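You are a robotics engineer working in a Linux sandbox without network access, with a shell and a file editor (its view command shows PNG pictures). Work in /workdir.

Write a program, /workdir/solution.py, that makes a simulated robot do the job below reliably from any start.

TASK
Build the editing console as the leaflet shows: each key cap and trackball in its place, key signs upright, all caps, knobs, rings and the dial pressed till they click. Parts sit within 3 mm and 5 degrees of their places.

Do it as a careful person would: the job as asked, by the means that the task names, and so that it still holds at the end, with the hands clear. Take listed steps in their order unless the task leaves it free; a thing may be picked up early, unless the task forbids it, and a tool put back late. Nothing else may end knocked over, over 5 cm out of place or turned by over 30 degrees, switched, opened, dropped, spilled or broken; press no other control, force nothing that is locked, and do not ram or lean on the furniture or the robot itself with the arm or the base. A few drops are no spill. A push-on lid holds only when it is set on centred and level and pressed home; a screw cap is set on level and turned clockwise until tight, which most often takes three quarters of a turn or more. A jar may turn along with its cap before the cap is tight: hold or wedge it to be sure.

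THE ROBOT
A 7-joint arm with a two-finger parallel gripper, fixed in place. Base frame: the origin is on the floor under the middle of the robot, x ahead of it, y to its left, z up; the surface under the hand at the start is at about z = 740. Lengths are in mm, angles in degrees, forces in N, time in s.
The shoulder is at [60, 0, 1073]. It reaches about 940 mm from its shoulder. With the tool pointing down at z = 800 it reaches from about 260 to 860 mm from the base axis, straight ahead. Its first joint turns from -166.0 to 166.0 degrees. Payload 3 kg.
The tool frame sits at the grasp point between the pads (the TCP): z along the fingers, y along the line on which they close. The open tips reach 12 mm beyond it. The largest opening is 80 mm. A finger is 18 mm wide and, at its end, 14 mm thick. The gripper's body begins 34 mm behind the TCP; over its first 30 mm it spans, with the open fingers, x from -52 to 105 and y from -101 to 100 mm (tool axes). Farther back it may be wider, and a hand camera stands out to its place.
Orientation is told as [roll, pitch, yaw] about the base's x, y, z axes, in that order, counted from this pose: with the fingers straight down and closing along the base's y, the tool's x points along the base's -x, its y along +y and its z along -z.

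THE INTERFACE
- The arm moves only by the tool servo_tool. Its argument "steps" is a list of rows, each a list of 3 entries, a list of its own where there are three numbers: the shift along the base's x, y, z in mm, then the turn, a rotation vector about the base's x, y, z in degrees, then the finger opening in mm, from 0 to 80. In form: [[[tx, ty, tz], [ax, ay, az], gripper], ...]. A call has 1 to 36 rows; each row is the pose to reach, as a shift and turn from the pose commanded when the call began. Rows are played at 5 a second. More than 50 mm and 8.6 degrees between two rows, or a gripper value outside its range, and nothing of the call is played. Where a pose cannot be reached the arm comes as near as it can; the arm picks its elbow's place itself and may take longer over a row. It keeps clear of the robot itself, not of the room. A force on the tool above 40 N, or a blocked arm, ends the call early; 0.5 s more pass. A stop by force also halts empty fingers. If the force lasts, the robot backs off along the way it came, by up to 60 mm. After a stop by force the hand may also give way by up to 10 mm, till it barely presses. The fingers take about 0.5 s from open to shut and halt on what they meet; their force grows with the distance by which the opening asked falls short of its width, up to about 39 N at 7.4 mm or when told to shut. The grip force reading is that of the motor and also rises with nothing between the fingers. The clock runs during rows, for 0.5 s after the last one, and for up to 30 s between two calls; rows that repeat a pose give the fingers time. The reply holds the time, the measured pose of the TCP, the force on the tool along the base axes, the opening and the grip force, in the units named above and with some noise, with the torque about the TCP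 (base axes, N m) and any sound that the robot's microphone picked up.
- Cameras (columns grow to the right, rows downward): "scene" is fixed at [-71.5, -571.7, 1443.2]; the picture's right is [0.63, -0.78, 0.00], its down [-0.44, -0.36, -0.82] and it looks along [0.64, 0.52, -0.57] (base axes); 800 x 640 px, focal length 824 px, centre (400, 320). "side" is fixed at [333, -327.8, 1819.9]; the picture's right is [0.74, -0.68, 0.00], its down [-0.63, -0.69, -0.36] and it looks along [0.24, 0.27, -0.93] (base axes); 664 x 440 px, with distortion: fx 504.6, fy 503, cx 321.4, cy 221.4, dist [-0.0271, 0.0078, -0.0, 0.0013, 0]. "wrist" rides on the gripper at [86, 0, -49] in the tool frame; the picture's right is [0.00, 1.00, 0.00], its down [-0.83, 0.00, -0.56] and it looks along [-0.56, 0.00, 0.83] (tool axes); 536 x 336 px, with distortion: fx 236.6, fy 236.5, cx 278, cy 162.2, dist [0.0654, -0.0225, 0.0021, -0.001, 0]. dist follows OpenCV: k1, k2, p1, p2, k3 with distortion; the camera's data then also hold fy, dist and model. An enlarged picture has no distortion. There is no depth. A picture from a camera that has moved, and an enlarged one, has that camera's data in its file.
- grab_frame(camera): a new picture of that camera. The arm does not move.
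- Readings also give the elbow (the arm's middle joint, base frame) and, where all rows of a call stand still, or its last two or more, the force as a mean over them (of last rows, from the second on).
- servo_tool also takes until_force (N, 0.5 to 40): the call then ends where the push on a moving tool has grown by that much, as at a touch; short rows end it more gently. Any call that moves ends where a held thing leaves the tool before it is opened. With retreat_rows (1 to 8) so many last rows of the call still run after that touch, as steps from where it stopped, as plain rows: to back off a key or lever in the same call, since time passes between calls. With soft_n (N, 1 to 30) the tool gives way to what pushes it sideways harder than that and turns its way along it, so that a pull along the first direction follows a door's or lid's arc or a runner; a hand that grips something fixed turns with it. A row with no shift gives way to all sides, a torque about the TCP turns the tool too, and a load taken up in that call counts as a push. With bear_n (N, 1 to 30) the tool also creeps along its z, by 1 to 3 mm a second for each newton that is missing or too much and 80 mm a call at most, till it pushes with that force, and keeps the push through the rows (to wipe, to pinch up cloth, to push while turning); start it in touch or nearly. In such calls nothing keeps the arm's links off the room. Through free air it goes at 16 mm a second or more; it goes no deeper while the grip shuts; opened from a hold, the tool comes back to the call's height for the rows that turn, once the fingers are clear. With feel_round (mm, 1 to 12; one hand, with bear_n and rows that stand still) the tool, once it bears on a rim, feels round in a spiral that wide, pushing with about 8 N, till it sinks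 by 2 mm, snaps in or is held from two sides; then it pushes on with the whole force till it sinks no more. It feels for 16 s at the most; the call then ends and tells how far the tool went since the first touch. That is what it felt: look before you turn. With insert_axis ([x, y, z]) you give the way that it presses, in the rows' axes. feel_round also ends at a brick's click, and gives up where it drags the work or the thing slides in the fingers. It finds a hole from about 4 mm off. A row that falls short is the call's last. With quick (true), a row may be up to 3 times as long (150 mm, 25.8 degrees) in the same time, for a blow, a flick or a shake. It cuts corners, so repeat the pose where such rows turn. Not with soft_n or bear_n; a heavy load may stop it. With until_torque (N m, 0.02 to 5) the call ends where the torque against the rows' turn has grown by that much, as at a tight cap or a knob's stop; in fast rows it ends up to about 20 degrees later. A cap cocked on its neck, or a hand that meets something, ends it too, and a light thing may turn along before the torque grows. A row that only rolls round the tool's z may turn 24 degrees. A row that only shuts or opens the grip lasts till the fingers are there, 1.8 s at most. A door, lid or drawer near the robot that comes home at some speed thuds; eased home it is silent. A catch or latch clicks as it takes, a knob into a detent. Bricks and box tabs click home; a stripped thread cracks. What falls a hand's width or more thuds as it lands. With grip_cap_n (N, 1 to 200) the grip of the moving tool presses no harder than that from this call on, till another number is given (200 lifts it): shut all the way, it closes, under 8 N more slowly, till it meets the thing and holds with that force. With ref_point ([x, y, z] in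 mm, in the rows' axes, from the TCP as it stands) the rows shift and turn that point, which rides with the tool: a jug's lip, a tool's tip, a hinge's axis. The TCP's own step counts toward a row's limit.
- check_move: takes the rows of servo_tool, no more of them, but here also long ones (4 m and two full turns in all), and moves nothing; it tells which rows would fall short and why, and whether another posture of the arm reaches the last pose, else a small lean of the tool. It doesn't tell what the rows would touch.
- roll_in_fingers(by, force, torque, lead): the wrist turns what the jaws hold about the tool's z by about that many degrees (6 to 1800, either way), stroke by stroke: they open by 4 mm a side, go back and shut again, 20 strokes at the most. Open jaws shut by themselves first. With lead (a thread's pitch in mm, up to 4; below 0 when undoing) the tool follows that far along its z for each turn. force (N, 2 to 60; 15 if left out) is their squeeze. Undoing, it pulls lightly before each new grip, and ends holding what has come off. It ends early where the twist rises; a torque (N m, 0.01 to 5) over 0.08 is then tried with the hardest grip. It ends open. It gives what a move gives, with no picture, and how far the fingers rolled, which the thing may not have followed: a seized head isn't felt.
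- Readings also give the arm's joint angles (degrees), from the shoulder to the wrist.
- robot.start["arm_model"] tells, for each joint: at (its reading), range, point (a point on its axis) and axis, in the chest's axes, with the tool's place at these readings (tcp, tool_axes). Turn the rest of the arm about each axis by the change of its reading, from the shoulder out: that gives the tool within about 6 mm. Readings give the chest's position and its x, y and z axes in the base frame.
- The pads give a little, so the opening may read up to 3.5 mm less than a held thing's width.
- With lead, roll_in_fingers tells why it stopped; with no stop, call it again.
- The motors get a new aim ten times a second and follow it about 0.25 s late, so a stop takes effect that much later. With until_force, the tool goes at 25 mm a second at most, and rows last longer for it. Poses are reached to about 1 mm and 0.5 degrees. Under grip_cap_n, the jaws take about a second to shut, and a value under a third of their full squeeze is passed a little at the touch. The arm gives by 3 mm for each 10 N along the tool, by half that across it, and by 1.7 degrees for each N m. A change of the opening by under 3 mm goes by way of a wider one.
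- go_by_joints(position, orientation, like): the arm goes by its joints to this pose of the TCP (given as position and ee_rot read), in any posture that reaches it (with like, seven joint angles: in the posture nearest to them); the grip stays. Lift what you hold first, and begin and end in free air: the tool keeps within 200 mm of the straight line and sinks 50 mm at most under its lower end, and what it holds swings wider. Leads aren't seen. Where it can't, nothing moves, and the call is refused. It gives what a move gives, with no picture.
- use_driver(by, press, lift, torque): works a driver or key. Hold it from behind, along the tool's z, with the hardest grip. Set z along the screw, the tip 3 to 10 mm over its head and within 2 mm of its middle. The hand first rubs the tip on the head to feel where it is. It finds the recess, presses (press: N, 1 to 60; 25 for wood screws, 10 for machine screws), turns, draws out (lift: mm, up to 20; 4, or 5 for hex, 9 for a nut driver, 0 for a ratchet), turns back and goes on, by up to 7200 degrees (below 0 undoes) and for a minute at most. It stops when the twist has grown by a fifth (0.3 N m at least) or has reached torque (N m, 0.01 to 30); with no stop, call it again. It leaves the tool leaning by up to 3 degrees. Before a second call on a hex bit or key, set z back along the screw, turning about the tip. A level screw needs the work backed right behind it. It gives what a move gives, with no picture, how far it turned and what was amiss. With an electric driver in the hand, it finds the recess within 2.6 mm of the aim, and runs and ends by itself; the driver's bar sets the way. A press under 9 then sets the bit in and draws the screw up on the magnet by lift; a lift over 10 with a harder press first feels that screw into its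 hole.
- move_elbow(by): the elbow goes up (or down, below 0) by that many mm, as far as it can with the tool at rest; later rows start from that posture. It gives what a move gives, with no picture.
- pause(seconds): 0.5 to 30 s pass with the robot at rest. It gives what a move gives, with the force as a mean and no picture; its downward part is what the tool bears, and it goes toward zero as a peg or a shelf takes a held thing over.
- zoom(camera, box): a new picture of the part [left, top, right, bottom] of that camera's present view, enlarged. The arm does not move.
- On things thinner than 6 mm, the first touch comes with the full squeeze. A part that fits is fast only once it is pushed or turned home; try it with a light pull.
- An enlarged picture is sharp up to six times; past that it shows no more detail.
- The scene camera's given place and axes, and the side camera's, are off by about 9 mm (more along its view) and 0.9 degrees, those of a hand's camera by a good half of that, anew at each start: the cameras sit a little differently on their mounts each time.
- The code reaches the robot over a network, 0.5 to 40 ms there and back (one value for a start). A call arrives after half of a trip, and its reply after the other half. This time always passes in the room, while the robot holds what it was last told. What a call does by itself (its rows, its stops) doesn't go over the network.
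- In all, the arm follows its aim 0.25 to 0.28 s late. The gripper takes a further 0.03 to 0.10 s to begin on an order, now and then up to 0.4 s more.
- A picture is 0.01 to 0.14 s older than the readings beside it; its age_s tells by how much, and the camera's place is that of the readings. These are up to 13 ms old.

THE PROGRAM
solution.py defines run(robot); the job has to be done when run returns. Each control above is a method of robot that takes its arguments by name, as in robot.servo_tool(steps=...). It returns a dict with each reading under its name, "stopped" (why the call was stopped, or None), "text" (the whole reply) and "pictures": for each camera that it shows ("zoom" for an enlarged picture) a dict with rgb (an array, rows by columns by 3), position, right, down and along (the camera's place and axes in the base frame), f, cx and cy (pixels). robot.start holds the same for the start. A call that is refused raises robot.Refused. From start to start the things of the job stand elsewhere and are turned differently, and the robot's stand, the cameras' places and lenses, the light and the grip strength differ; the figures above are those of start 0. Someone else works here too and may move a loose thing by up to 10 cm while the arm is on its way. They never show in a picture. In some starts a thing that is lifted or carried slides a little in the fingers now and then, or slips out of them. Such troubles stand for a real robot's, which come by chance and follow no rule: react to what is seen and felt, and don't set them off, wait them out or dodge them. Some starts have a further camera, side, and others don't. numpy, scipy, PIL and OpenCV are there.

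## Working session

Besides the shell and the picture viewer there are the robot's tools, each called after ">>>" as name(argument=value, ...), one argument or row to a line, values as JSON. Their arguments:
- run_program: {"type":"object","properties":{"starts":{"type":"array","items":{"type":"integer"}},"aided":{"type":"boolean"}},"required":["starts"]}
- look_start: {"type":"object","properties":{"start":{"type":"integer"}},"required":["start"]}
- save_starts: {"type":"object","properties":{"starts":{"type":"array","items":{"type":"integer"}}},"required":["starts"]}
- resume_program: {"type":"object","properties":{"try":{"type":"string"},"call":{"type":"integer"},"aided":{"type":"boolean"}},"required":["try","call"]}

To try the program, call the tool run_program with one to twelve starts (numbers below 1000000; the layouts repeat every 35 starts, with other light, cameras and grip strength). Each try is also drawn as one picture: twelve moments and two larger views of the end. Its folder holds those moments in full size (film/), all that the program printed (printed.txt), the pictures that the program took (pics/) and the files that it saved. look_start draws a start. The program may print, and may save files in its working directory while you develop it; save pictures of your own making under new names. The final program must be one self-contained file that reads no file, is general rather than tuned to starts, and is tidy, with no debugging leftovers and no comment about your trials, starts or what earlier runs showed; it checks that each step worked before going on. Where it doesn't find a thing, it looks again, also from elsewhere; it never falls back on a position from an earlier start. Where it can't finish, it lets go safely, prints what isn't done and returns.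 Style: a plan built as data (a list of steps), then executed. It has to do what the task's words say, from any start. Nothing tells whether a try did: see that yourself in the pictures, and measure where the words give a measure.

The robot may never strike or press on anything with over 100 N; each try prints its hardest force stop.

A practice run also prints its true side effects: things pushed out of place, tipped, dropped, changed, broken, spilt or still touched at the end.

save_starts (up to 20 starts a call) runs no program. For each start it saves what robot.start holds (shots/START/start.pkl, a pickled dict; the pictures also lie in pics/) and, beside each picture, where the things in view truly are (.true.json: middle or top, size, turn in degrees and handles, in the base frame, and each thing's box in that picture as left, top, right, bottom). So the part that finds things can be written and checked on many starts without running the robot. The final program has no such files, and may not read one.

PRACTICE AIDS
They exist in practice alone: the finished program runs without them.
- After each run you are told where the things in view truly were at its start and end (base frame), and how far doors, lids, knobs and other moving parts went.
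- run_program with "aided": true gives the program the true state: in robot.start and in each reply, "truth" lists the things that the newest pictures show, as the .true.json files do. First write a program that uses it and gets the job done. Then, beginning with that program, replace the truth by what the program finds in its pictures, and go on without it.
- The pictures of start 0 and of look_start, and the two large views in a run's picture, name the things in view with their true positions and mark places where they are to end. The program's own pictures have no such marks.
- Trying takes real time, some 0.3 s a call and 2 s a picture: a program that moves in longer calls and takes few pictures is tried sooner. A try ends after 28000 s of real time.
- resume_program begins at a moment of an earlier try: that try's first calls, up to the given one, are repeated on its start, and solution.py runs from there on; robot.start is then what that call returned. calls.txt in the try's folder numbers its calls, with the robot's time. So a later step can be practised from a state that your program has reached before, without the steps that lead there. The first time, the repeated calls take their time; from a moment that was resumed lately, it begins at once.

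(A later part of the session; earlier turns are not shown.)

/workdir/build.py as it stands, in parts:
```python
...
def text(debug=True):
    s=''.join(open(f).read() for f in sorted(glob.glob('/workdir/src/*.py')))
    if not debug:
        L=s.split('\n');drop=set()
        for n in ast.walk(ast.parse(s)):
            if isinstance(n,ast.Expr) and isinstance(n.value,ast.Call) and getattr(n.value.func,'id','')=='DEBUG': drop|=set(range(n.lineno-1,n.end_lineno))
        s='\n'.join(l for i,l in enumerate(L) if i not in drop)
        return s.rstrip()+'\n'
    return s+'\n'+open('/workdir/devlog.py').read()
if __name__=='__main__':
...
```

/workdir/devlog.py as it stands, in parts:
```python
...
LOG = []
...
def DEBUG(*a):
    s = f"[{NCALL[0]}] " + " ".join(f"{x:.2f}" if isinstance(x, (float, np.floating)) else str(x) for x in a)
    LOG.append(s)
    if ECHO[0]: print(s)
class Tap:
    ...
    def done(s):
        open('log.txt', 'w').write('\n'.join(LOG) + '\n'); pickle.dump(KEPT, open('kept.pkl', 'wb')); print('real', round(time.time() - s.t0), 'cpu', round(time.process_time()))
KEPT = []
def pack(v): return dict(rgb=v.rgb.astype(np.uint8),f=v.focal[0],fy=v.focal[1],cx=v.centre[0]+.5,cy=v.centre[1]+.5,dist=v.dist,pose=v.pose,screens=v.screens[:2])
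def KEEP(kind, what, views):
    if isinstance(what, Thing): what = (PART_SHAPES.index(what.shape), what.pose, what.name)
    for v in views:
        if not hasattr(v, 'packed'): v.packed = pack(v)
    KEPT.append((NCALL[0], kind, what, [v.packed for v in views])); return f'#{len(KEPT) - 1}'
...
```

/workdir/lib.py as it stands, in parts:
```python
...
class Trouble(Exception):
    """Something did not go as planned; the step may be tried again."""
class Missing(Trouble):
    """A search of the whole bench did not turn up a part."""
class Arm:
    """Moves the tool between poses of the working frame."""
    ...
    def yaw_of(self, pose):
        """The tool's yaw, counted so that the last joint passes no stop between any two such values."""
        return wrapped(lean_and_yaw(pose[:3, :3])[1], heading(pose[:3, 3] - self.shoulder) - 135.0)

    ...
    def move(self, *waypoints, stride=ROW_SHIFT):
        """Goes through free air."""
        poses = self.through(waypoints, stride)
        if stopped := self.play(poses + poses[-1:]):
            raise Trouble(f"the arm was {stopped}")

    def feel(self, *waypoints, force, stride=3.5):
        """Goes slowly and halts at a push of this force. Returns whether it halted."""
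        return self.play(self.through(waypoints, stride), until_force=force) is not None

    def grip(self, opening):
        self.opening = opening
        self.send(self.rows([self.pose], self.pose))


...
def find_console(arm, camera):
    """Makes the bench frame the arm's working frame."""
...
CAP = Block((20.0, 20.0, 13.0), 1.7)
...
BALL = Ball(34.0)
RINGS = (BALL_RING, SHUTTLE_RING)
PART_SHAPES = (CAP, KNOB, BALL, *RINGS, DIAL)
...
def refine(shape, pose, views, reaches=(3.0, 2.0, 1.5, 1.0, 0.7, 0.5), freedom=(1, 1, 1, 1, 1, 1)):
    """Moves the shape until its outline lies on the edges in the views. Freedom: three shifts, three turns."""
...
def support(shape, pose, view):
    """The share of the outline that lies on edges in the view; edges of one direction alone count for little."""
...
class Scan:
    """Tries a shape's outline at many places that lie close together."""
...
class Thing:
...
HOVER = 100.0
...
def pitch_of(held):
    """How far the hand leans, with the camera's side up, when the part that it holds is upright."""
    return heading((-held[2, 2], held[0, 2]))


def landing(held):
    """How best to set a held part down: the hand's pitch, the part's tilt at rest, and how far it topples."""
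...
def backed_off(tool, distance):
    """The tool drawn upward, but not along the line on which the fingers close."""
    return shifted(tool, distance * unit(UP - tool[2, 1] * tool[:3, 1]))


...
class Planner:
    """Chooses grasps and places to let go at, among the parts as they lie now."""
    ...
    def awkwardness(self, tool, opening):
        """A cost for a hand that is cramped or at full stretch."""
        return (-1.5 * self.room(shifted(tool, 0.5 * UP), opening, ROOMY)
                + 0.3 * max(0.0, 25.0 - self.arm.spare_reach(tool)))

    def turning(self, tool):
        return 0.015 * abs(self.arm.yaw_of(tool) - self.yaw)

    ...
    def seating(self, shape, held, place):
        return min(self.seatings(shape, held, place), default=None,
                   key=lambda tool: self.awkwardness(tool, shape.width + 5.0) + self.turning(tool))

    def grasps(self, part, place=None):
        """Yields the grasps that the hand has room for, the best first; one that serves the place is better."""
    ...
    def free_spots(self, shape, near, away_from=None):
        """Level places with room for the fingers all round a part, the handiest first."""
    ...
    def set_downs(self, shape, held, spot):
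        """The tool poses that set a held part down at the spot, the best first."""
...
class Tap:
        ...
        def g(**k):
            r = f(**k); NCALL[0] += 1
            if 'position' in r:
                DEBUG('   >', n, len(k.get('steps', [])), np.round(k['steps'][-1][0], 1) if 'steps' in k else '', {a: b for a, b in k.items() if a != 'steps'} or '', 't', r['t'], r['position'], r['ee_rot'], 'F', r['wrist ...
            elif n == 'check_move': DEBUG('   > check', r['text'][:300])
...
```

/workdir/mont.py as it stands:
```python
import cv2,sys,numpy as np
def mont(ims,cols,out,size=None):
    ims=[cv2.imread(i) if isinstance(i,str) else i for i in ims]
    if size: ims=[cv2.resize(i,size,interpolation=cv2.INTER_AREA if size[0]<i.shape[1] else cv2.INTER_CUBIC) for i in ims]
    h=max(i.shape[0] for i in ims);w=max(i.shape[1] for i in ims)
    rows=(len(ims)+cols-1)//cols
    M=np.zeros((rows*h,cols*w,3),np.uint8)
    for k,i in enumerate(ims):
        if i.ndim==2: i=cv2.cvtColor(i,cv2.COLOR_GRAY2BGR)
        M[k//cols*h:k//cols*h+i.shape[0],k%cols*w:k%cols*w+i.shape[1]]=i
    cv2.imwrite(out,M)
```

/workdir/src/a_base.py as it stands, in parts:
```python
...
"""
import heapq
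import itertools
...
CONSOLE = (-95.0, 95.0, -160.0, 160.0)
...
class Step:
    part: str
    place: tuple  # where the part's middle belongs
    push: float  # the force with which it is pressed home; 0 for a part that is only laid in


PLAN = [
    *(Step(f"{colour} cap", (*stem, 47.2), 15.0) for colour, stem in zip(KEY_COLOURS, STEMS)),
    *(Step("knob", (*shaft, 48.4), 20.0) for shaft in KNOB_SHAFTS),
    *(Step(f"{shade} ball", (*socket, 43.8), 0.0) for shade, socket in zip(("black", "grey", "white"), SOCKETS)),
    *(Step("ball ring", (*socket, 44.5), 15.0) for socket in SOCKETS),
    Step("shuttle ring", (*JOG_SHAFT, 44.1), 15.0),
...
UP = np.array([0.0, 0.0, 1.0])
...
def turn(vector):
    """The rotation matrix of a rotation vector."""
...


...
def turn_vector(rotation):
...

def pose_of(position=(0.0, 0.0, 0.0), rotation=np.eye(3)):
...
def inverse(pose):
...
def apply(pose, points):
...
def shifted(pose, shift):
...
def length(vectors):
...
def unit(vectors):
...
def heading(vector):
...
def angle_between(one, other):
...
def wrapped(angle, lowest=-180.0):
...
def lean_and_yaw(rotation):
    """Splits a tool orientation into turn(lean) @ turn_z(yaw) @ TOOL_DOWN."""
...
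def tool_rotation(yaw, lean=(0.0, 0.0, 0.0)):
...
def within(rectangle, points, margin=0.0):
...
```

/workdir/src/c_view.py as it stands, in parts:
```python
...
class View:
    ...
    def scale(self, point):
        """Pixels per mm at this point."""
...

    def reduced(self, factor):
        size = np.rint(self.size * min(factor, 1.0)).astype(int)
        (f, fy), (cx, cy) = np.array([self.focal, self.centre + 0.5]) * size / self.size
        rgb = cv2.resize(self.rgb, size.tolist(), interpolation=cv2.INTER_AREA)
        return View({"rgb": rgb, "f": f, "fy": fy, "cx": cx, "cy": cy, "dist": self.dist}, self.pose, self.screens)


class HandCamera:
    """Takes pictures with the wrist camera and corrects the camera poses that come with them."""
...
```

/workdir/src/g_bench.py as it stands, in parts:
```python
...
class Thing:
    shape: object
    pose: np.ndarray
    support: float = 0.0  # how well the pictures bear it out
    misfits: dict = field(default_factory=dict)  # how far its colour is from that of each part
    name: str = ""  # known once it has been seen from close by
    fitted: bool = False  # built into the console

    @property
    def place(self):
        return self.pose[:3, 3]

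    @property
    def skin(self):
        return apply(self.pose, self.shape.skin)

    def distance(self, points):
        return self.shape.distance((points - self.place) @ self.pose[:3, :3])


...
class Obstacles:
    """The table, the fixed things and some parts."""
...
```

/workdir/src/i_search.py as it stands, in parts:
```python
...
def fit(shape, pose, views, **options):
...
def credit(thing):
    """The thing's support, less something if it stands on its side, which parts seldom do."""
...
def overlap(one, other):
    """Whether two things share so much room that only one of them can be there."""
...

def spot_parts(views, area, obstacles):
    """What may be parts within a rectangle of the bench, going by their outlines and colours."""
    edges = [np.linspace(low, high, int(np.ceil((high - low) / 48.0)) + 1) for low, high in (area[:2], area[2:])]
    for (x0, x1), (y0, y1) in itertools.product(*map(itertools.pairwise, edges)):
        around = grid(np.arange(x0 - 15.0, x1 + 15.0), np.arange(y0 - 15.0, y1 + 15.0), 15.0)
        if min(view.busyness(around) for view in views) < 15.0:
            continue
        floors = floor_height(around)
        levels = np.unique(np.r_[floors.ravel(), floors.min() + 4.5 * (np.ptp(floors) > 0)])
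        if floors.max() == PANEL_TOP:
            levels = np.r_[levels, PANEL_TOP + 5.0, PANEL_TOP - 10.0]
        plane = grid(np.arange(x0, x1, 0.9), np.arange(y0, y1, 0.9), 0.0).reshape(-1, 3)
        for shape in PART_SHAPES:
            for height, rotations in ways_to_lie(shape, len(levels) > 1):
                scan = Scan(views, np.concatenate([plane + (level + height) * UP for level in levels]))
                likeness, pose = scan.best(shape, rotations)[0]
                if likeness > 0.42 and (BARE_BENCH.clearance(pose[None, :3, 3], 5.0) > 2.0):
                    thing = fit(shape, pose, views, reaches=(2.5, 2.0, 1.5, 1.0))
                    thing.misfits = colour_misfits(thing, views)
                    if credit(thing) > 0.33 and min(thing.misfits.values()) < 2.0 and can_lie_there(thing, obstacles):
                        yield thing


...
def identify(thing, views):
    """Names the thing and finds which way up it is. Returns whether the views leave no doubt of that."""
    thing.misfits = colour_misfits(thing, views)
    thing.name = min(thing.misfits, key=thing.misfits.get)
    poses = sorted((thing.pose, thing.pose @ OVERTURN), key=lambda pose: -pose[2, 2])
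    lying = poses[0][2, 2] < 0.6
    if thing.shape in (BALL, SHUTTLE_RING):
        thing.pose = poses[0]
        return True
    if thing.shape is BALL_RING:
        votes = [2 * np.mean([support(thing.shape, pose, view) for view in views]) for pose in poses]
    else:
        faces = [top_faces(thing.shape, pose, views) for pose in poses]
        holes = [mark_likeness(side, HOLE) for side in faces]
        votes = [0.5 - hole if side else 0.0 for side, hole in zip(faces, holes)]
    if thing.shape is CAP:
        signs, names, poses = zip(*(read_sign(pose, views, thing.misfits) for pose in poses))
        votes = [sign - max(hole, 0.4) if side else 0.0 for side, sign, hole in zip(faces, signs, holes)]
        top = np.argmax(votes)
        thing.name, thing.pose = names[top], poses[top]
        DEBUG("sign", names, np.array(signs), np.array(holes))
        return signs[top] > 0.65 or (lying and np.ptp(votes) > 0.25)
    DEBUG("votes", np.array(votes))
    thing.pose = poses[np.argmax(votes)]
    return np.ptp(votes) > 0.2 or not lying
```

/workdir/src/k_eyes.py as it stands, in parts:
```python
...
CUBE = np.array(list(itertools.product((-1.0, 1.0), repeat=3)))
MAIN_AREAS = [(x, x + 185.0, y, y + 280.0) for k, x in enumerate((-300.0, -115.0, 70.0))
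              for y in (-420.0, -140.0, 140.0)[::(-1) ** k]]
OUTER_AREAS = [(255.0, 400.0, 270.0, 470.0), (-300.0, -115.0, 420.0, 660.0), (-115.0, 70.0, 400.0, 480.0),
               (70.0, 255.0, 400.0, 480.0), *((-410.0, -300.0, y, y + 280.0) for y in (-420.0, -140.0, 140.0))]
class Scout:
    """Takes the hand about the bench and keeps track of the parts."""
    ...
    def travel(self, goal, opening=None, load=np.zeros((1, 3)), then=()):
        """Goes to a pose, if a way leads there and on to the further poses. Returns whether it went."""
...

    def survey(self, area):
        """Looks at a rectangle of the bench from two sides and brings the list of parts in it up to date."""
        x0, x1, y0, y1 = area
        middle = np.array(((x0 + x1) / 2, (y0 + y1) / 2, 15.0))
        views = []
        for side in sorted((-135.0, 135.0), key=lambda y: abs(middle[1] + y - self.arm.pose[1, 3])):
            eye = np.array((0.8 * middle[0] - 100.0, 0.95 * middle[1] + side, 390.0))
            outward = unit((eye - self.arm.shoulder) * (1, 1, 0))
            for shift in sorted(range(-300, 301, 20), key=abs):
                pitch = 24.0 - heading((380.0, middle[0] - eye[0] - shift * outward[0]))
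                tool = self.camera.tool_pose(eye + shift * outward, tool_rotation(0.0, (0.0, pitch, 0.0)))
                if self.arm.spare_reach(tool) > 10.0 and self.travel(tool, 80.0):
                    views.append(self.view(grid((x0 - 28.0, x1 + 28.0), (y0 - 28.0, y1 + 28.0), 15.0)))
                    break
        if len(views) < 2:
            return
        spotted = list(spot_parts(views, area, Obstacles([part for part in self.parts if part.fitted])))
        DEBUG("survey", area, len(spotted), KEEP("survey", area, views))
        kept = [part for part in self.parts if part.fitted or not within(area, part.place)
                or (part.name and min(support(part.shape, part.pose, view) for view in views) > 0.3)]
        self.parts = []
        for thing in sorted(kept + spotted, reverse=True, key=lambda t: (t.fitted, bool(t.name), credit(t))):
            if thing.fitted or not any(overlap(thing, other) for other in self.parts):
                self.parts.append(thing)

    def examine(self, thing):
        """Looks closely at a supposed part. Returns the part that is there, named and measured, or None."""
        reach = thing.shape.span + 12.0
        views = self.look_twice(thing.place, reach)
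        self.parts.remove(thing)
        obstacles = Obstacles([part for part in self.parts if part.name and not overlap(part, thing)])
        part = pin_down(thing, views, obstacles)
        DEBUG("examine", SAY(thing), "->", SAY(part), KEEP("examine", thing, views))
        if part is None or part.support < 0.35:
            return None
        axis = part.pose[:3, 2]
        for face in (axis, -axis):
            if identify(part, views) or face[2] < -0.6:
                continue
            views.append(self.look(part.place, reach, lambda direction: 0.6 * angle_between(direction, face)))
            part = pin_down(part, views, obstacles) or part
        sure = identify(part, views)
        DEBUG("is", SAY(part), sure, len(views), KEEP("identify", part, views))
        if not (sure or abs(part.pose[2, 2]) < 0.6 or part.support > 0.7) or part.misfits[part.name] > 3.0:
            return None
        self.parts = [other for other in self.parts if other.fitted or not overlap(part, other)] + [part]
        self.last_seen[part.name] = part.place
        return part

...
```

View /workdir/v/k.png

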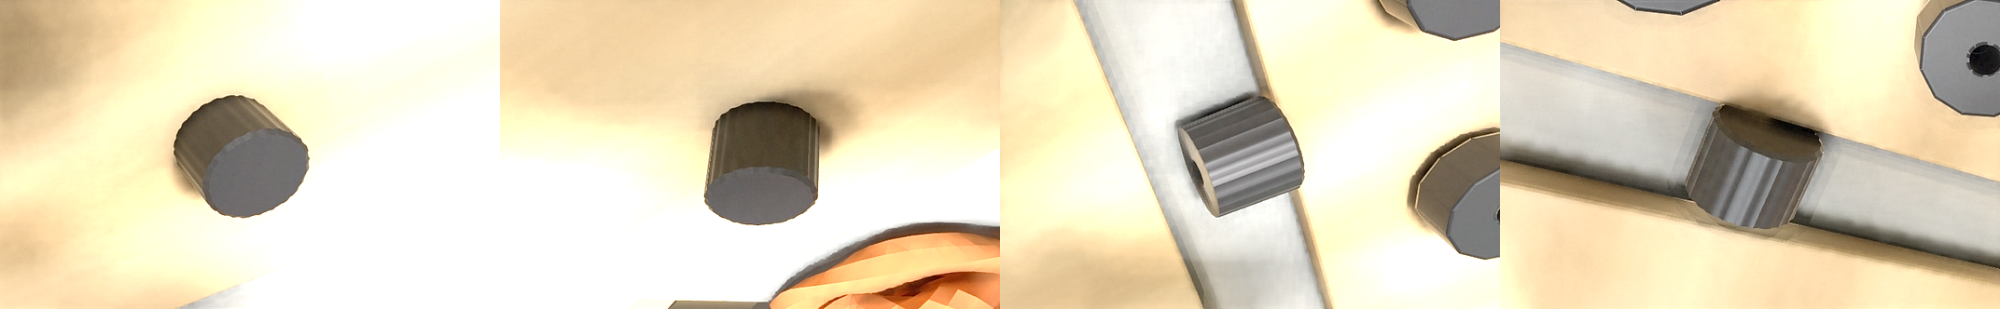

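```bash
cd /workdir && cat t_common.py && sed -n 1,60p t_e2.py | cut -c1-200; grep -h "until_force" runs/012_start0/log.txt | cut -c1-260 | head -12
```

```text
def pack(v): return dict(rgb=v.rgb.astype(np.uint8),f=v.focal[0],fy=v.focal[1],cx=v.centre[0]+.5,cy=v.centre[1]+.5,dist=v.dist,pose=v.pose)
CUBE=np.array(list(itertools.product((-1,1),repeat=3)))
def settle(arm,pose,tol=.25):
    for i in range(5):
        e=pose[:3,3]-arm.pose[:3,3]; a=length(turn_vector(pose[:3,:3]@arm.pose[:3,:3].T)); DEBUG('err',e,a)
        if length(e)<tol and a<.3: break
        arm.play([pose])
def grip(arm,w,**k):
    arm.opening=w; arm.reply=arm.robot.servo_tool(steps=[[[0,0,0],[0,0,0],w]],**k)
def true_pose(arm,t): return pose_of(apply(inverse(arm.frame),t['centre'])+(0,0,1),turn_z(t['yaw']-heading(arm.frame[:,0])+90))
def scene_zoom(arm,P,h=60,cam='scene'):
    p=arm.robot.start['pictures'][cam]; v=View(p,inverse(arm.frame)@camera_pose(p)); u,w=v.project(P)
    return arm.robot.zoom(camera=cam,box=[int(max(0,u-h*1.25)),int(max(0,w-h)),int(u+h*1.25),int(w+h)])
def pack(v): return dict(rgb=v.rgb.astype(np.uint8),f=v.focal[0],fy=v.focal[1],cx=v.centre[0]+.5,cy=v.centre[1]+.5,dist=v.dist,pose=v.pose)
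CUBE=np.array(list(itertools.product((-1,1),repeat=3)))
def settle(arm,pose,tol=.25):
    for i in range(5):
        e=pose[:3,3]-arm.pose[:3,3]; a=length(turn_vector(pose[:3,:3]@arm.pose[:3,:3].T)); DEBUG('err',e,a)
        if length(e)<tol and a<.3: break
        arm.play([pose])
def grip(arm,w,**k):
    arm.opening=w; arm.reply=arm.robot.servo_tool(steps=[[[0,0,0],[0,0,0],w]],**k)
def true_pose(arm,t): return pose_of(apply(inverse(arm.frame),t['centre'])+(0,0,1),turn_z(t['yaw']-heading(arm.frame[:,0])+90))
def scene_zoom(arm,P,h=60,cam='scene'):
    p=arm.robot.start['pictures'][cam]; v=View(p,inverse(arm.frame)@camera_pose(p)); u,w=v.project(P)
    return arm.robot.zoom(camera=cam,box=[int(max(0,u-h*1.25)),int(max(0,w-h)),int(u+h*1.25),int(w+h)])
def run(robot):
    robot=Tap(robot); out={}
    try:
        arm=Arm(robot); cam=HandCamera(arm); find_console(arm,cam)
        out['frame']=arm.frame; out['mount']=cam.mount
        B=lambda P:apply(inverse(arm.frame),P)
        for name,sh,P,S,z0,up,yaw in (('knob',KNOB,[453,282,749],(50,-60),61,7,0),('ball',BALL,[439,-234,757],(-48,43),54,7,0),('ring',BALL_RING,[747,-281,756],(-48,43),56,6,0),
                             ('bring',SHUTTLE_RING,[772,32,757],(-48,-114),52,6,0),('dial',DIAL,[735,-375,753],(-48,-114),67,13,0)):
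            p=pose_of(B(P)); P=p[:3,3]; vs=[]
            for dy,sl in ((50,42),(-30,22)):
                arm.move(cam.facing(P,220,tool_rotation(yaw+dy),sl)); vs.append(cam.view(P+CUBE*(sh.radius+4)))
            p=refine(sh,p,vs,freedom=(1,1,1,0,0,0)); DEBUG(name,P,p[:3,3],[support(sh,p,v) for v in vs])
            g=pose_of(p[:3,3]+(0,0,up),tool_rotation(yaw))
            arm.opening=2*sh.radius+10; arm.move(shifted(g,(0,0,35))); arm.move(g); settle(arm,g,.8)
            grip(arm,0)
            held=inverse(arm.pose)@p
            arm.move(shifted(g,(0,0,80)))
            S=np.r_[S,0]
            goal=pose_of(S+(0,0,z0),turn_z(-60))
            arm.move(shifted(goal,(0,0,30))@inverse(held))
            v=cam.view(apply(arm.pose@held,CUBE*(sh.radius+4))); out[name+'_held']=(pack(v),arm.pose,held,arm.reply['grip_width'])
            DEBUG('held',held[:3,3],(inverse(arm.pose)@refine(sh,arm.pose@held,[v],(1,.7,.5,.3)))[:3,3])
            held[1,3]=0
            g=goal@inverse(held)
            arm.move(g); arm.move(g)
            for i in range(20):
                arm.reply=robot.servo_tool(steps=[[[0,0,-1.5],[0,0,0],0]])
                DEBUG('cap at',(arm.pose@held)[:3,3]-S,arm.reply['wrist_force'],arm.reply.get('heard',''))
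                if abs(arm.reply['wrist_force'][2])>(22 if name!='ball' else 3): break
            scene_zoom(arm,S+(0,0,45))
            grip(arm,2*sh.radius+8)
            C=S+(0,0,(arm.pose@held)[2,3])
            arm.move(shifted(g,(0,0,60))); vs=[]
            for y,sl in ((-60,15),(0,45),(70,45)):
                arm.move(cam.facing(C,200,tool_rotation(y),sl)); vs.append(cam.view(C+CUBE*(sh.radius+4)))
            q=refine(sh,pose_of(C),vs); DEBUG('placed',q[:3,3]-S,turn_vector(q[:3,:3]),[support(sh,q,v) for v in vs]); out[name]=[q]+[pack(v) for v in vs]
    finally:
        pickle.dump(out,open('meas.pkl','wb')); robot.done()
```

```bash
cd /workdir && ls runs; grep -h -A2 "as was asked" runs/01[0-4]_start*/log.txt | cut -c1-250 | head -16
```

```text
003_start0
004_start0
005_start0
006_start19
006_start26
007_start0
007_start10
007_start11
007_start12
007_start15
007_start19
007_start23
007_start26
007_start3
007_start30
007_start31
007_start6
008_start0
009_start0
010_start0
011_start0
012_start0
013_start0
014_start15
015_start0
015_start11
015_start15
015_start23
015_start26
015_start31
016_start26
[9]    > servo_tool 26 [  0.   -0.2 -51.2] {'until_force': 3} t 14.00 [394.3, -40.3, 762.5] [-0.4, 59.9, 89.6] F [0.0, 0.5, 1.3] w 19.80 0.10 stopped in row 21: the force on the tool changed by as much as was asked; the commanded pose now lies on the
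[9] touch 90 (-60, 0, 0) [-220.93  -60.38   22.  ] (array([-59.9 ,  -0.07,   0.  ]), np.float64(89.83047551310351)) [0.03, 0.0, -0.01] [0.0, 0.5, 1.3] [4.3, 27.9, 11.0, 146.7, -74.0, 66.3, -4.6]
[11]    > servo_tool 2 [ 0.9  0.4 38. ]  t 15.00 [395.6, -38.9, 800.4] [0.0, 59.9, 90.0] F [0.2, 0.0, -1.2] w 19.80 0.10  
--
[14]    > servo_tool 27 [ -0.4   0.8 -52.8] {'until_force': 3} t 19.80 [394.7, -39.9, 771.6] [-0.1, 68.2, 89.7] F [-0.1, 0.0, 0.7] w 19.80 0.10 stopped in row 17: the force on the tool changed by as much as was asked; the commanded pose now lies on t
[14] touch 90 (-68, 0, 0) [-220.53  -59.98   31.1 ] (array([-68.2 ,   0.23,   0.  ]), np.float64(89.76770506048658)) [0.01, 0.0, 0.03] [-0.1, 0.0, 0.7] [8.1, 30.9, 11.1, 144.0, -71.3, 75.3, -3.6]
[16]    > servo_tool 2 [ 0.5 -0.  28.9]  t 20.80 [394.5, -40.0, 799.2] [-0.1, 68.2, 90.2] F [0.0, 0.4, -0.4] w 19.80 0.00  
--
[19]    > servo_tool 27 [ -0.3   0.4 -52.9] {'until_force': 3} t 29.70 [395.1, -39.1, 755.0] [-0.2, -25.0, 90.1] F [0.0, 0.9, 0.8] w 19.80 0.10 stopped in row 26: the force on the tool changed by as much as was asked; the commanded pose now lies on t
[19] touch 90 (25, 0, 0) [-220.13  -59.18   14.5 ] (array([25.  , -0.16,  0.  ]), np.float64(90.05566103736501)) [0.03, 0.0, 0.02] [0.0, 0.9, 0.8] [-66.4, 27.6, 46.3, 159.0, 18.1, 11.3, -130.0]
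[21]    > servo_tool 2 [ 0.1 -0.8 45.5]  t 30.70 [394.7, -39.8, 800.6] [-0.2, -24.9, 90.1] F [-0.3, -0.6, -0.3] w 19.80 0.00  
--
[24]    > servo_tool 27 [ -0.9   0.7 -52.4] {'until_force': 3} t 37.40 [395.6, -40.8, 755.1] [0.3, -34.9, 90.0] F [-0.8, -0.6, 2.2] w 19.70 0.10 stopped in row 25: the force on the tool changed by as much as was asked; the commanded pose now lies on 
[24] touch 90 (35, 0, 0) [-219.63  -60.88   14.6 ] (array([34.9 ,  0.32,  0.  ]), np.float64(90.09430210219605)) [0.0, -0.02, 0.0] [-0.8, -0.6, 2.2] [-75.4, 32.8, 49.2, 155.7, 18.4, 20.0, -135.7]
[26]    > servo_tool 2 [-0.4  0.9 45.4]  t 38.40 [396.3, -38.8, 799.3] [-0.1, -35.1, 89.7] F [0.4, 0.0, -0.2] w 20.00 0.10  
--
```

```bash
cd /workdir && cat > src/l_job.py <<'E'
# ---------------------------------------------------------------- handling parts

APPROACH = 32.0  # the last stretch down to a part or a place, which the hand covers slowly
TOUCH = 7.0
TRIES = 12


def same_pose(one, other):
    return length(one[:3, 3] - other[:3, 3]) < 8.0 and length(turn_vector(one[:3, :3] @ other[:3, :3].T)) < 14.0


class Fitter:
    """Picks parts up, sets them down and fits them."""

    def __init__(self, scout):
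        self.scout, self.arm = scout, scout.arm
        self.load = None  # the part in the fingers, with its pose in the tool frame
        self.failed_grasps = []

    def holds(self, shape):
        return -4.8 < self.arm.reply["grip_width"] - shape.width < 1.5

    def withdraw(self):
        pose = self.arm.pose
        if pose[2, 3] < HOVER:
            self.arm.move(backed_off(pose, max(HOVER + 3.0 - pose[2, 3], APPROACH)))

    def let_go(self, gap):
        """Opens the fingers and rises. Returns the part where it was left."""
        part, self.load = self.load, None
        part.pose = self.arm.pose @ part.pose
        self.scout.note(part)
        self.arm.grip(part.shape.width + gap)
        self.withdraw()
        return part

    def approach(self, part, place):
        """Brings the open hand over the part. Returns the grasp, or None if the hand has room for none."""
        for grasp in self.scout.planner(part).grasps(part, place):
            if not any(same_pose(grasp.tool, tool) for tool in self.failed_grasps):
                if self.scout.travel(backed_off(grasp.tool, APPROACH), grasp.opening, then=[grasp.tool]):
                    return grasp
                self.failed_grasps.append(grasp.tool)
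        return None

    def pick_up(self, part, place=None):
        """Takes the part, in a way that serves the place if it can. Returns False if there is no room to take it."""
        grasp = self.approach(part, place)
        if grasp is None:
            return False
        DEBUG("grasp", grasp.held[:3, 3], "pitch", pitch_of(grasp.held), lean_and_yaw(grasp.tool[:3, :3]), grasp.opening)
        if not self.scout.sees(part):
            raise Trouble(f"the {part.name} has moved")
        self.failed_grasps.append(grasp.tool)
        if (self.arm.feel(backed_off(grasp.tool, APPROACH - 7.0), grasp.tool, force=TOUCH)
                and length(self.arm.pose[:3, 3] - grasp.tool[:3, 3]) > 3.0):
            raise Trouble(f"the hand met something above the {part.name}")
        self.arm.grip(0.0)
        if not self.holds(part.shape):
            self.arm.grip(grasp.opening)
            raise Trouble(f"the fingers did not get hold of the {part.name}")
        self.failed_grasps.pop()
        self.scout.parts.remove(part)
        part.pose = pose_of(apply(inverse(self.arm.pose), part.place) * (1, 0, 1), grasp.held[:3, :3])
        self.load = part
        return True

    def carry(self, tool):
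        """Brings the load over a tool pose and sees how it sits in the fingers now. Returns whether it got there."""
        if not self.scout.travel(shifted(tool, APPROACH * UP), load=self.load.skin, then=[tool]):
            return False
        self.measure_load()
        return True

    def measure_load(self):
        if not self.holds(self.load.shape):
            raise Trouble(f"the {self.load.name} has slipped")
        view = self.scout.view(apply(self.arm.pose, self.load.place + (self.load.shape.span + 4.0) * CUBE))
        self.load.pose = pose_in_hand(self.load, view.seen_from(self.arm.pose))

    def set_aside(self, away_from=None):
        """Sets the load down on a free spot, as nearly upright as the hand can lean."""
        planner, load = self.scout.planner(), self.load
        for spot in planner.free_spots(load.shape, self.arm.pose[:3, 3], away_from):
            for tool in planner.set_downs(load.shape, load.pose, spot)[:2]:
                if self.carry(tool):
                    tool = min(planner.set_downs(load.shape, load.pose, spot), default=tool,
                               key=lambda other: length(turn_vector(other[:3, :3] @ tool[:3, :3].T)))
                    DEBUG("aside", spot, landing(load.pose), lean_and_yaw(tool[:3, :3]))
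                    self.arm.move(shifted(tool, 20.0 * UP))
                    self.arm.feel(shifted(tool, -5.0 * UP), force=4.0, stride=2.5)
                    self.let_go(9.0)
                    return
        raise Trouble(f"there is no room to set the {load.name} down")

    def make_room(self, part):
        """Checks on the parts round one that cannot be taken, and moves the nearest of them away."""
        others = [other for other in self.scout.parts if other is not part and not other.fitted]
        for other in sorted(others, key=lambda other: other.distance(part.skin).min()):
            if other.distance(part.skin).min() > 110.0:
                break
            if other not in self.scout.parts or (other := self.scout.examine(other)) is None:
                return
            if self.pick_up(other):
                self.set_aside(away_from=part.place)
                return
        self.failed_grasps.clear()
        raise Trouble(f"the hand cannot get at the {part.name}")

    def press(self, tool, force):
        """Comes down on a tool pose and pushes with the force. Returns whether something clicked."""
        self.arm.heard = ""
        deepest = shifted(tool, -(0.3 * force + 3.0) * UP)
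        self.arm.feel(shifted(tool, 20.0 * UP), deepest, deepest, tool, force=force)
        return "snap" in self.arm.heard

    def insert(self, step):
        """Puts the load on its place. Returns the part as it was left there, or None if it is still held."""
        load = self.load
        tool = self.scout.planner().seating(load.shape, load.pose, step.aim)
        if tool is None or not self.carry(tool):
            return None
        for nudge in (0.0, 0.0, 2.0, -2.0):
            tool = self.scout.planner().seating(load.shape, shifted(load.pose, (nudge, 0.0, 0.0)), step.aim)
            if tool is None:
                return None
            self.arm.move(shifted(tool, 26.0 * UP))
            if not step.push:
                self.arm.feel(tool, force=TOUCH)
                return self.let_go(5.0)
            load.clicked = self.press(tool, step.push)
            if not load.clicked:
                self.measure_load()
            DEBUG("pressed", load.clicked, apply(self.arm.pose, load.place) - step.place)
            if load.clicked or apply(self.arm.pose, load.place)[2] < step.place[2] + 3.0:
                return self.let_go(5.0)
            self.arm.move(shifted(tool, APPROACH * UP))
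            self.measure_load()
        return None

    def press_home(self, part, step):
        """Presses on the part with the fingertips."""
        opening = 37.0 if part.shape in RINGS else 0.0
        planner = self.scout.planner(part)
        tools = [pose_of(step.place + (part.shape.height / 2 + 12.0) * UP, tool_rotation(yaw))
                 for yaw in range(0, 360, 30)]
        for tool in sorted(tools, key=lambda tool: planner.awkwardness(tool, opening) + planner.turning(tool)):
            if self.scout.travel(shifted(tool, 24.0 * UP), opening, then=[tool]):
                part.clicked = self.press(tool, step.push + 10.0) or self.arm.pose[2, 3] < tool[2, 3] + 0.5
                DEBUG("pressed home", self.arm.heard, self.arm.pose[:3, 3] - tool[:3, 3])
                self.withdraw()
                return

    def attempt(self, step):
        """Brings a step nearer to its end. Returns whether it is done."""
        part = self.scout.find(step.part)
        if not sits_at(part, step, high=12.0):
            if not self.pick_up(part, step.aim):
                self.make_room(part)
                return False
            if (part := self.insert(step)) is None:
                self.set_aside()
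                return False
        if step.push and not part.clicked:
            self.press_home(part, step)
        part.fitted = (part.clicked or not step.push) and self.scout.confirm(part, step)
        return part.fitted

    def recover(self):
        """Leaves the hand empty and above the parts, whatever went wrong."""
        if self.load and self.arm.reply["grip_width"] > 6.0:
            with contextlib.suppress(Trouble):
                self.withdraw()
                self.set_aside()
        if self.load and self.arm.reply["grip_width"] > 6.0:
            self.arm.feel(shifted(self.arm.pose, -self.arm.pose[2, 3] * UP), force=4.0)
            self.let_go(9.0)
        if self.load:
            self.scout.last_seen[self.load.name], self.load = self.arm.pose[:3, 3], None
        self.withdraw()

    def carry_out(self, step):
        reason = f"the {step.part} would not go into its place"
        for _ in range(TRIES):
            try:
                if self.attempt(step):
                    del self.scout.last_seen[step.part]
                    return
                DEBUG("AGAIN", step.part)
            except Missing:
                raise
            except Trouble as trouble:
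                DEBUG("TROUBLE", trouble)
                reason = str(trouble)
                self.recover()
        raise Trouble(reason)


def run(robot):
    cv2.setNumThreads(1)
    arm = Arm(robot)
    scout = Scout(arm, HandCamera(arm))
    fitter = Fitter(scout)
    waiting = list(PLAN)
    try:
        find_console(arm, scout.camera)
        for area in MAIN_AREAS:
            scout.survey(area)
        while waiting:
            fitter.carry_out(waiting[0])
            DEBUG("DONE", waiting[0].part)
            waiting.pop(0)
    except (Trouble, robot.Refused) as trouble:
        print(f"Stopped: {trouble}. Not fitted: {', '.join(step.part for step in waiting)}.")
    else:
        print("The console is built.")
    with contextlib.suppress(Trouble, robot.Refused):
        arm.move(shifted(arm.pose, max(0.0, 220.0 - arm.pose[2, 3]) * UP))
E
python3 - <<'E'
def sub(p,a,b,n=1):
    s=open(p).read(); assert s.count(a)>=1,(p,a); open(p,'w').write(s.replace(a,b))
sub('src/a_base.py','import heapq','import contextlib\nimport heapq')
sub('src/a_base.py','''only laid in

''','''only laid in

    @property
    def aim(self):
        """Where the fingers take the part; one that is laid in is let go just above its place."""
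        return np.add(self.place, (0.0, 0.0, 0.0 if self.push else 3.0))

''')
sub('src/g_bench.py','    fitted: bool = False  # built into the console','    clicked: bool = False  # pressed home\n    fitted: bool = False  # seen to sit in its place')
sub('src/c_view.py','''    def reduced(self, factor):''','''    def seen_from(self, frame):
        """The same view with its poses told in another frame."""
        view = copy.copy(self)
        view.pose = inverse(frame) @ self.pose
        view.eye = view.pose[:3, 3]
        view.screens = [(inverse(frame) @ pose, half) for pose, half in self.screens]
        return view

    def reduced(self, factor):''')
sub('src/a_base.py','import heapq','import copy\nimport heapq')
sub('src/i_search.py','''def spot_parts(''','''def sits_at(part, step, high=2.0):
    """Whether the part is centred on the step's place, the right way round, and at most so high above it."""
    offset = part.place - step.place
    return (length(offset[:2]) < 2.5 and -2.5 < offset[2] < high and part.pose[2, 2] > 0.98
            and (part.shape is not CAP or abs(heading(part.pose[:, 0])) < 5.0))


def spot_parts(''')
open('src/i_search.py','a').write('''def pose_in_hand(part, view):
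    """Where a held part sits between the pads. Its supposed pose stands unless the view speaks against it."""
    shape, freedom = part.shape, (1, 0, 1, 0, part.shape is not BALL, 0)
    near = fit(shape, part.pose, [view], reaches=(1.0, 0.7, 0.5, 0.4), freedom=freedom)
    coarse = [view.reduced(40.0 / (shape.span + 4.0) / view.scale(part.place))]
    rotations = [turn((0.0, pitch, 0.0)) @ part.pose[:3, :3] for pitch in ((0,) if shape is BALL else range(-42, 43, 6))]
    ray = unit((part.place - view.eye) * (1, 0, 1))
    across = np.arange(-14.0, 14.1, 0.5)[:, None] * np.cross(ray, (0.0, 1.0, 0.0))
    guesses = [guess for depth in range(-12, 13, 3)
               for guess in Scan(coarse, part.place + depth * ray + across).best(shape, rotations, 2)]
    far = max((fit(shape, refine(shape, pose, coarse, (2.0, 1.5, 1.0), freedom), [view],
                   reaches=(1.0, 0.7, 0.5, 0.4), freedom=freedom)
               for _, pose in sorted(guesses, key=lambda guess: -guess[0])[:5]), key=lambda thing: thing.support)
    best = far if far.support > max(near.support + 0.1, 0.4) else near
    slid = length(best.place - part.place) > 1.2 or angle_between(best.pose[:3, 2], part.pose[:3, 2]) > 3.0
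    DEBUG("in hand", *[f"{(t.place - part.place)[::2]} {wrapped(pitch_of(t.pose) - pitch_of(part.pose)):.1f} s={t.support:.2f};" for t in (near, far)], support(shape, part.pose, view), slid, KEEP("held", part, [view]))
    return best.pose if slid and best.support > 0.3 else part.pose


''')
s=open('src/k_eyes.py').read()
i=s.index('        self.parts = [other for other in self.parts if other.fitted or not overlap(part, other)] + [part]')
s=s[:i]+'''        part.clicked = thing.clicked
        self.note(part)
        return part

    def note(self, part):
        self.parts = [other for other in self.parts if other.fitted or not overlap(part, other)] + [part]
        self.last_seen[part.name] = part.place

    def sees(self, part):
        """Whether a view from where the hand is shows the part at its supposed pose."""
        view = self.view(part.place + (part.shape.span + 4.0) * CUBE)
        seen = fit(part.shape, part.pose, [view], reaches=(1.5, 1.0, 0.7, 0.5),
                   freedom=(1, 1, 0, 0, 0, part.shape is not BALL))
        DEBUG("sees", part.name, seen.place - part.place, angle_between(seen.pose[:3, 0], part.pose[:3, 0]), seen.support, KEEP("sees", part, [view]))
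        return seen.support > 0.35 and length(seen.place - part.place) < 2.5

    def confirm(self, part, step):
        """Whether the part is seen to sit in the step's place."""
        part.pose = pose_of(step.place)
        return self.sees(part)

    def find(self, name):
        """The loose part of this name, freshly measured. The search spreads from where it was last seen."""
        areas = MAIN_AREAS + OUTER_AREAS
        while True:
            suspects = [part for part in self.parts
                        if not part.fitted and part.name in ("", name) and part.misfits.get(name, 9.0) < 3.0]
            if name not in self.last_seen:
                likeliest = max(suspects, key=lambda part: credit(part) - 0.2 * part.misfits[name], default=None)
                self.last_seen[name] = likeliest.place if likeliest else np.array((600.0, 600.0, 0.0))
            near = self.last_seen[name][:2]
            leads = [(length(near - part.place[:2]), part) for part in suspects]
            leads += [(length(near - np.clip(near, area[::2], area[1::2])) + 100.0, area) for area in areas]
            if not leads:
                raise Missing(f"the {name} was not found")
            lead = min(leads, key=lambda entry: entry[0])[1]
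            if lead in areas:
                areas.remove(lead)
                self.survey(lead, name)
            elif (part := self.examine(lead)) and part.name == name:
                self.parts = [other for other in self.parts if other.name or not within(CONSOLE, other.place)]
                return part


'''
s=s.replace('def survey(self, area):','def survey(self, area, sought=None):')
s=s.replace('''        spotted = list(spot_parts(views, area, Obstacles([part for part in self.parts if part.fitted])))
''','''        spotted = [thing for thing in spot_parts(views, area, Obstacles([part for part in self.parts if part.fitted]))
                   if sought in thing.misfits or not within(CONSOLE, thing.place)]
''')
open('src/k_eyes.py','w').write(s)
sub('src/i_search.py','''    return np.ptp(votes) > 0.2 or not lying''','''    return not lying or (np.ptp(votes) > 0.2 and min(votes) != 0.0)''')
sub('devlog.py',"        if not hasattr(v, 'packed'): v.packed = pack(v)","        if not hasattr(v, 'packed') or v.packed['pose'] is not v.pose: v.packed = pack(v)")
open('t_job.py','w').write('''_run=run
def run(robot):
    robot=Tap(robot); _fc=find_console
    def fc(arm,cam): _fc(arm,cam); KEPT.append((0,'frame',(arm.frame,cam.mount,arm.base_shoulder),[]))
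    _run.__globals__['find_console']=fc
    try: _run(robot)
    finally:
        print('; '.join(l[:70] for l in LOG if 'TROUBLE' in l or 'AGAIN' in l)[:600]); robot.done()
''')
E
python3 build.py t_job.py
```

```text
(no output)
```

```bash
cd /workdir && cat > p1.py <<'E'
from dv import *
import types,sys
def fake_arm(s,frame):
    st=pickle.load(open(f'shots/{s%35}/start.pkl','rb'))
    arm=Arm(types.SimpleNamespace(start=st)); arm.frame=frame; return arm
def plan_all(arm,parts,verbose=True):
    parts=list(parts); out=[]
    for step in PLAN:
        p=next((p for p in parts if p.name==step.part and not p.fitted),None)
        if p is None: continue
        t=time.time(); pl=Planner(arm,[q for q in parts if q is not p]); g=next(pl.grasps(p,step.aim),None)
        seat=g and pl.seating(p.shape,g.held,step.aim)
        txt=f"{step.part} {p.place.round()} "+('NO GRASP' if g is None else f"held {g.held[:3,3][::2]} pitch {pitch_of(g.held):.0f} lean {lean_and_yaw(g.tool[:3,:3])[0][:2].round()} yaw {arm.yaw_of(g.tool):.0f} open {g.opening:.0f} seat {'NONE' if seat is None else round(arm.yaw_of(seat))}")+f" {time.time()-t:.1f}s"
        if verbose or g is None or seat is None or length(lean_and_yaw(g.tool[:3,:3])[0])>13: print(txt)
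        p.pose=pose_of(step.place); p.fitted=True
E
python3 - <<'E'
from p1 import *
K=pickle.load(open('runs/016_start26/kept.pkl','rb'))
arm=fake_arm(26,K[0][2][0])
plan_all(arm,[Thing(PART_SHAPES[w[0]],w[1],name=w[2]) for n,k,w,v in K if k=='found'])
E
```

```text
green cap [-41. 329.  15.] held [0. 7.] pitch -0 lean [-0.  0.] yaw 43 open 29 seat 90 0.1s
red cap [152.  44.  15.] held [0.  8.5] pitch -6 lean [-2. -6.] yaw -18 open 29 seat NONE 0.7s
yellow cap [-54. 193.  15.] held [3.  8.5] pitch 6 lean [-3.  5.] yaw 25 open 25 seat 90 0.6s
blue cap [-134.  -33.    6.] held [0. 7.] pitch 0 lean [-0.  0.] yaw 22 open 29 seat 90 0.1s
purple cap [172. 106.  15.] held [ 0. 10.] pitch -12 lean [ -0. -12.] yaw -2 open 35 seat 90 0.7s
brown cap [-156.  185.    6.] held [0. 7.] pitch 0 lean [0. 0.] yaw 13 open 29 seat -90 0.1s
orange cap [-132.  267.   10.] held [3. 7.] pitch 60 lean [-11. -28.] yaw -21 open 29 seat NONE 0.3s
white cap [-189.   41.    6.] held [0. 7.] pitch 0 lean [0. 0.] yaw -81 open 29 seat -90 0.1s
teal cap [-54. 242.  15.] held [0. 7.] pitch -0 lean [0. 0.] yaw -25 open 29 seat 90 0.1s
pink cap [-176.  114.    6.] held [0. 7.] pitch -0 lean [-0.  0.] yaw 85 open 29 seat 90 0.1s
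knob [132. 251.  18.] held [3. 7.] pitch -18 lean [ -0. -18.] yaw -0 open 32 seat 0 0.4s
knob [ 77. 369.  10.] NO GRASP 0.2s
black ball [  35. -203.   25.] held [0. 7.] pitch 0 lean [0. 0.] yaw -45 open 43 seat 0 0.2s
grey ball [ 156. -155.   25.] held [0. 7.] pitch 0 lean [  6. -23.] yaw 15 open 43 seat 0 0.2s
white ball [-170.  -91.   17.] held [0. 7.] pitch 0 lean [0. 0.] yaw 0 open 43 seat 0 0.1s
ball ring [-118. -343.   13.] held [0.  5.5] pitch 0 lean [  5. -11.] yaw 16 open 65 seat 0 0.5s
ball ring [  33. -398.    7.] held [0.  8.5] pitch -12 lean [-8. -8.] yaw -45 open 65 seat -45 0.4s
ball ring [ 137. -346.   16.] held [-3. 10.] pitch 36 lean [-18. -31.] yaw 150 open 65 seat NONE 1.0s
shuttle ring [159. -69.  16.] held [-3.   8.5] pitch 18 lean [ -5. -17.] yaw 165 open 66 seat 0 0.7s
dial [ 157. -260.   19.] held [ 3. 13.] pitch -24 lean [ -6. -23.] yaw -15 open 45 seat 0 1.5s
```

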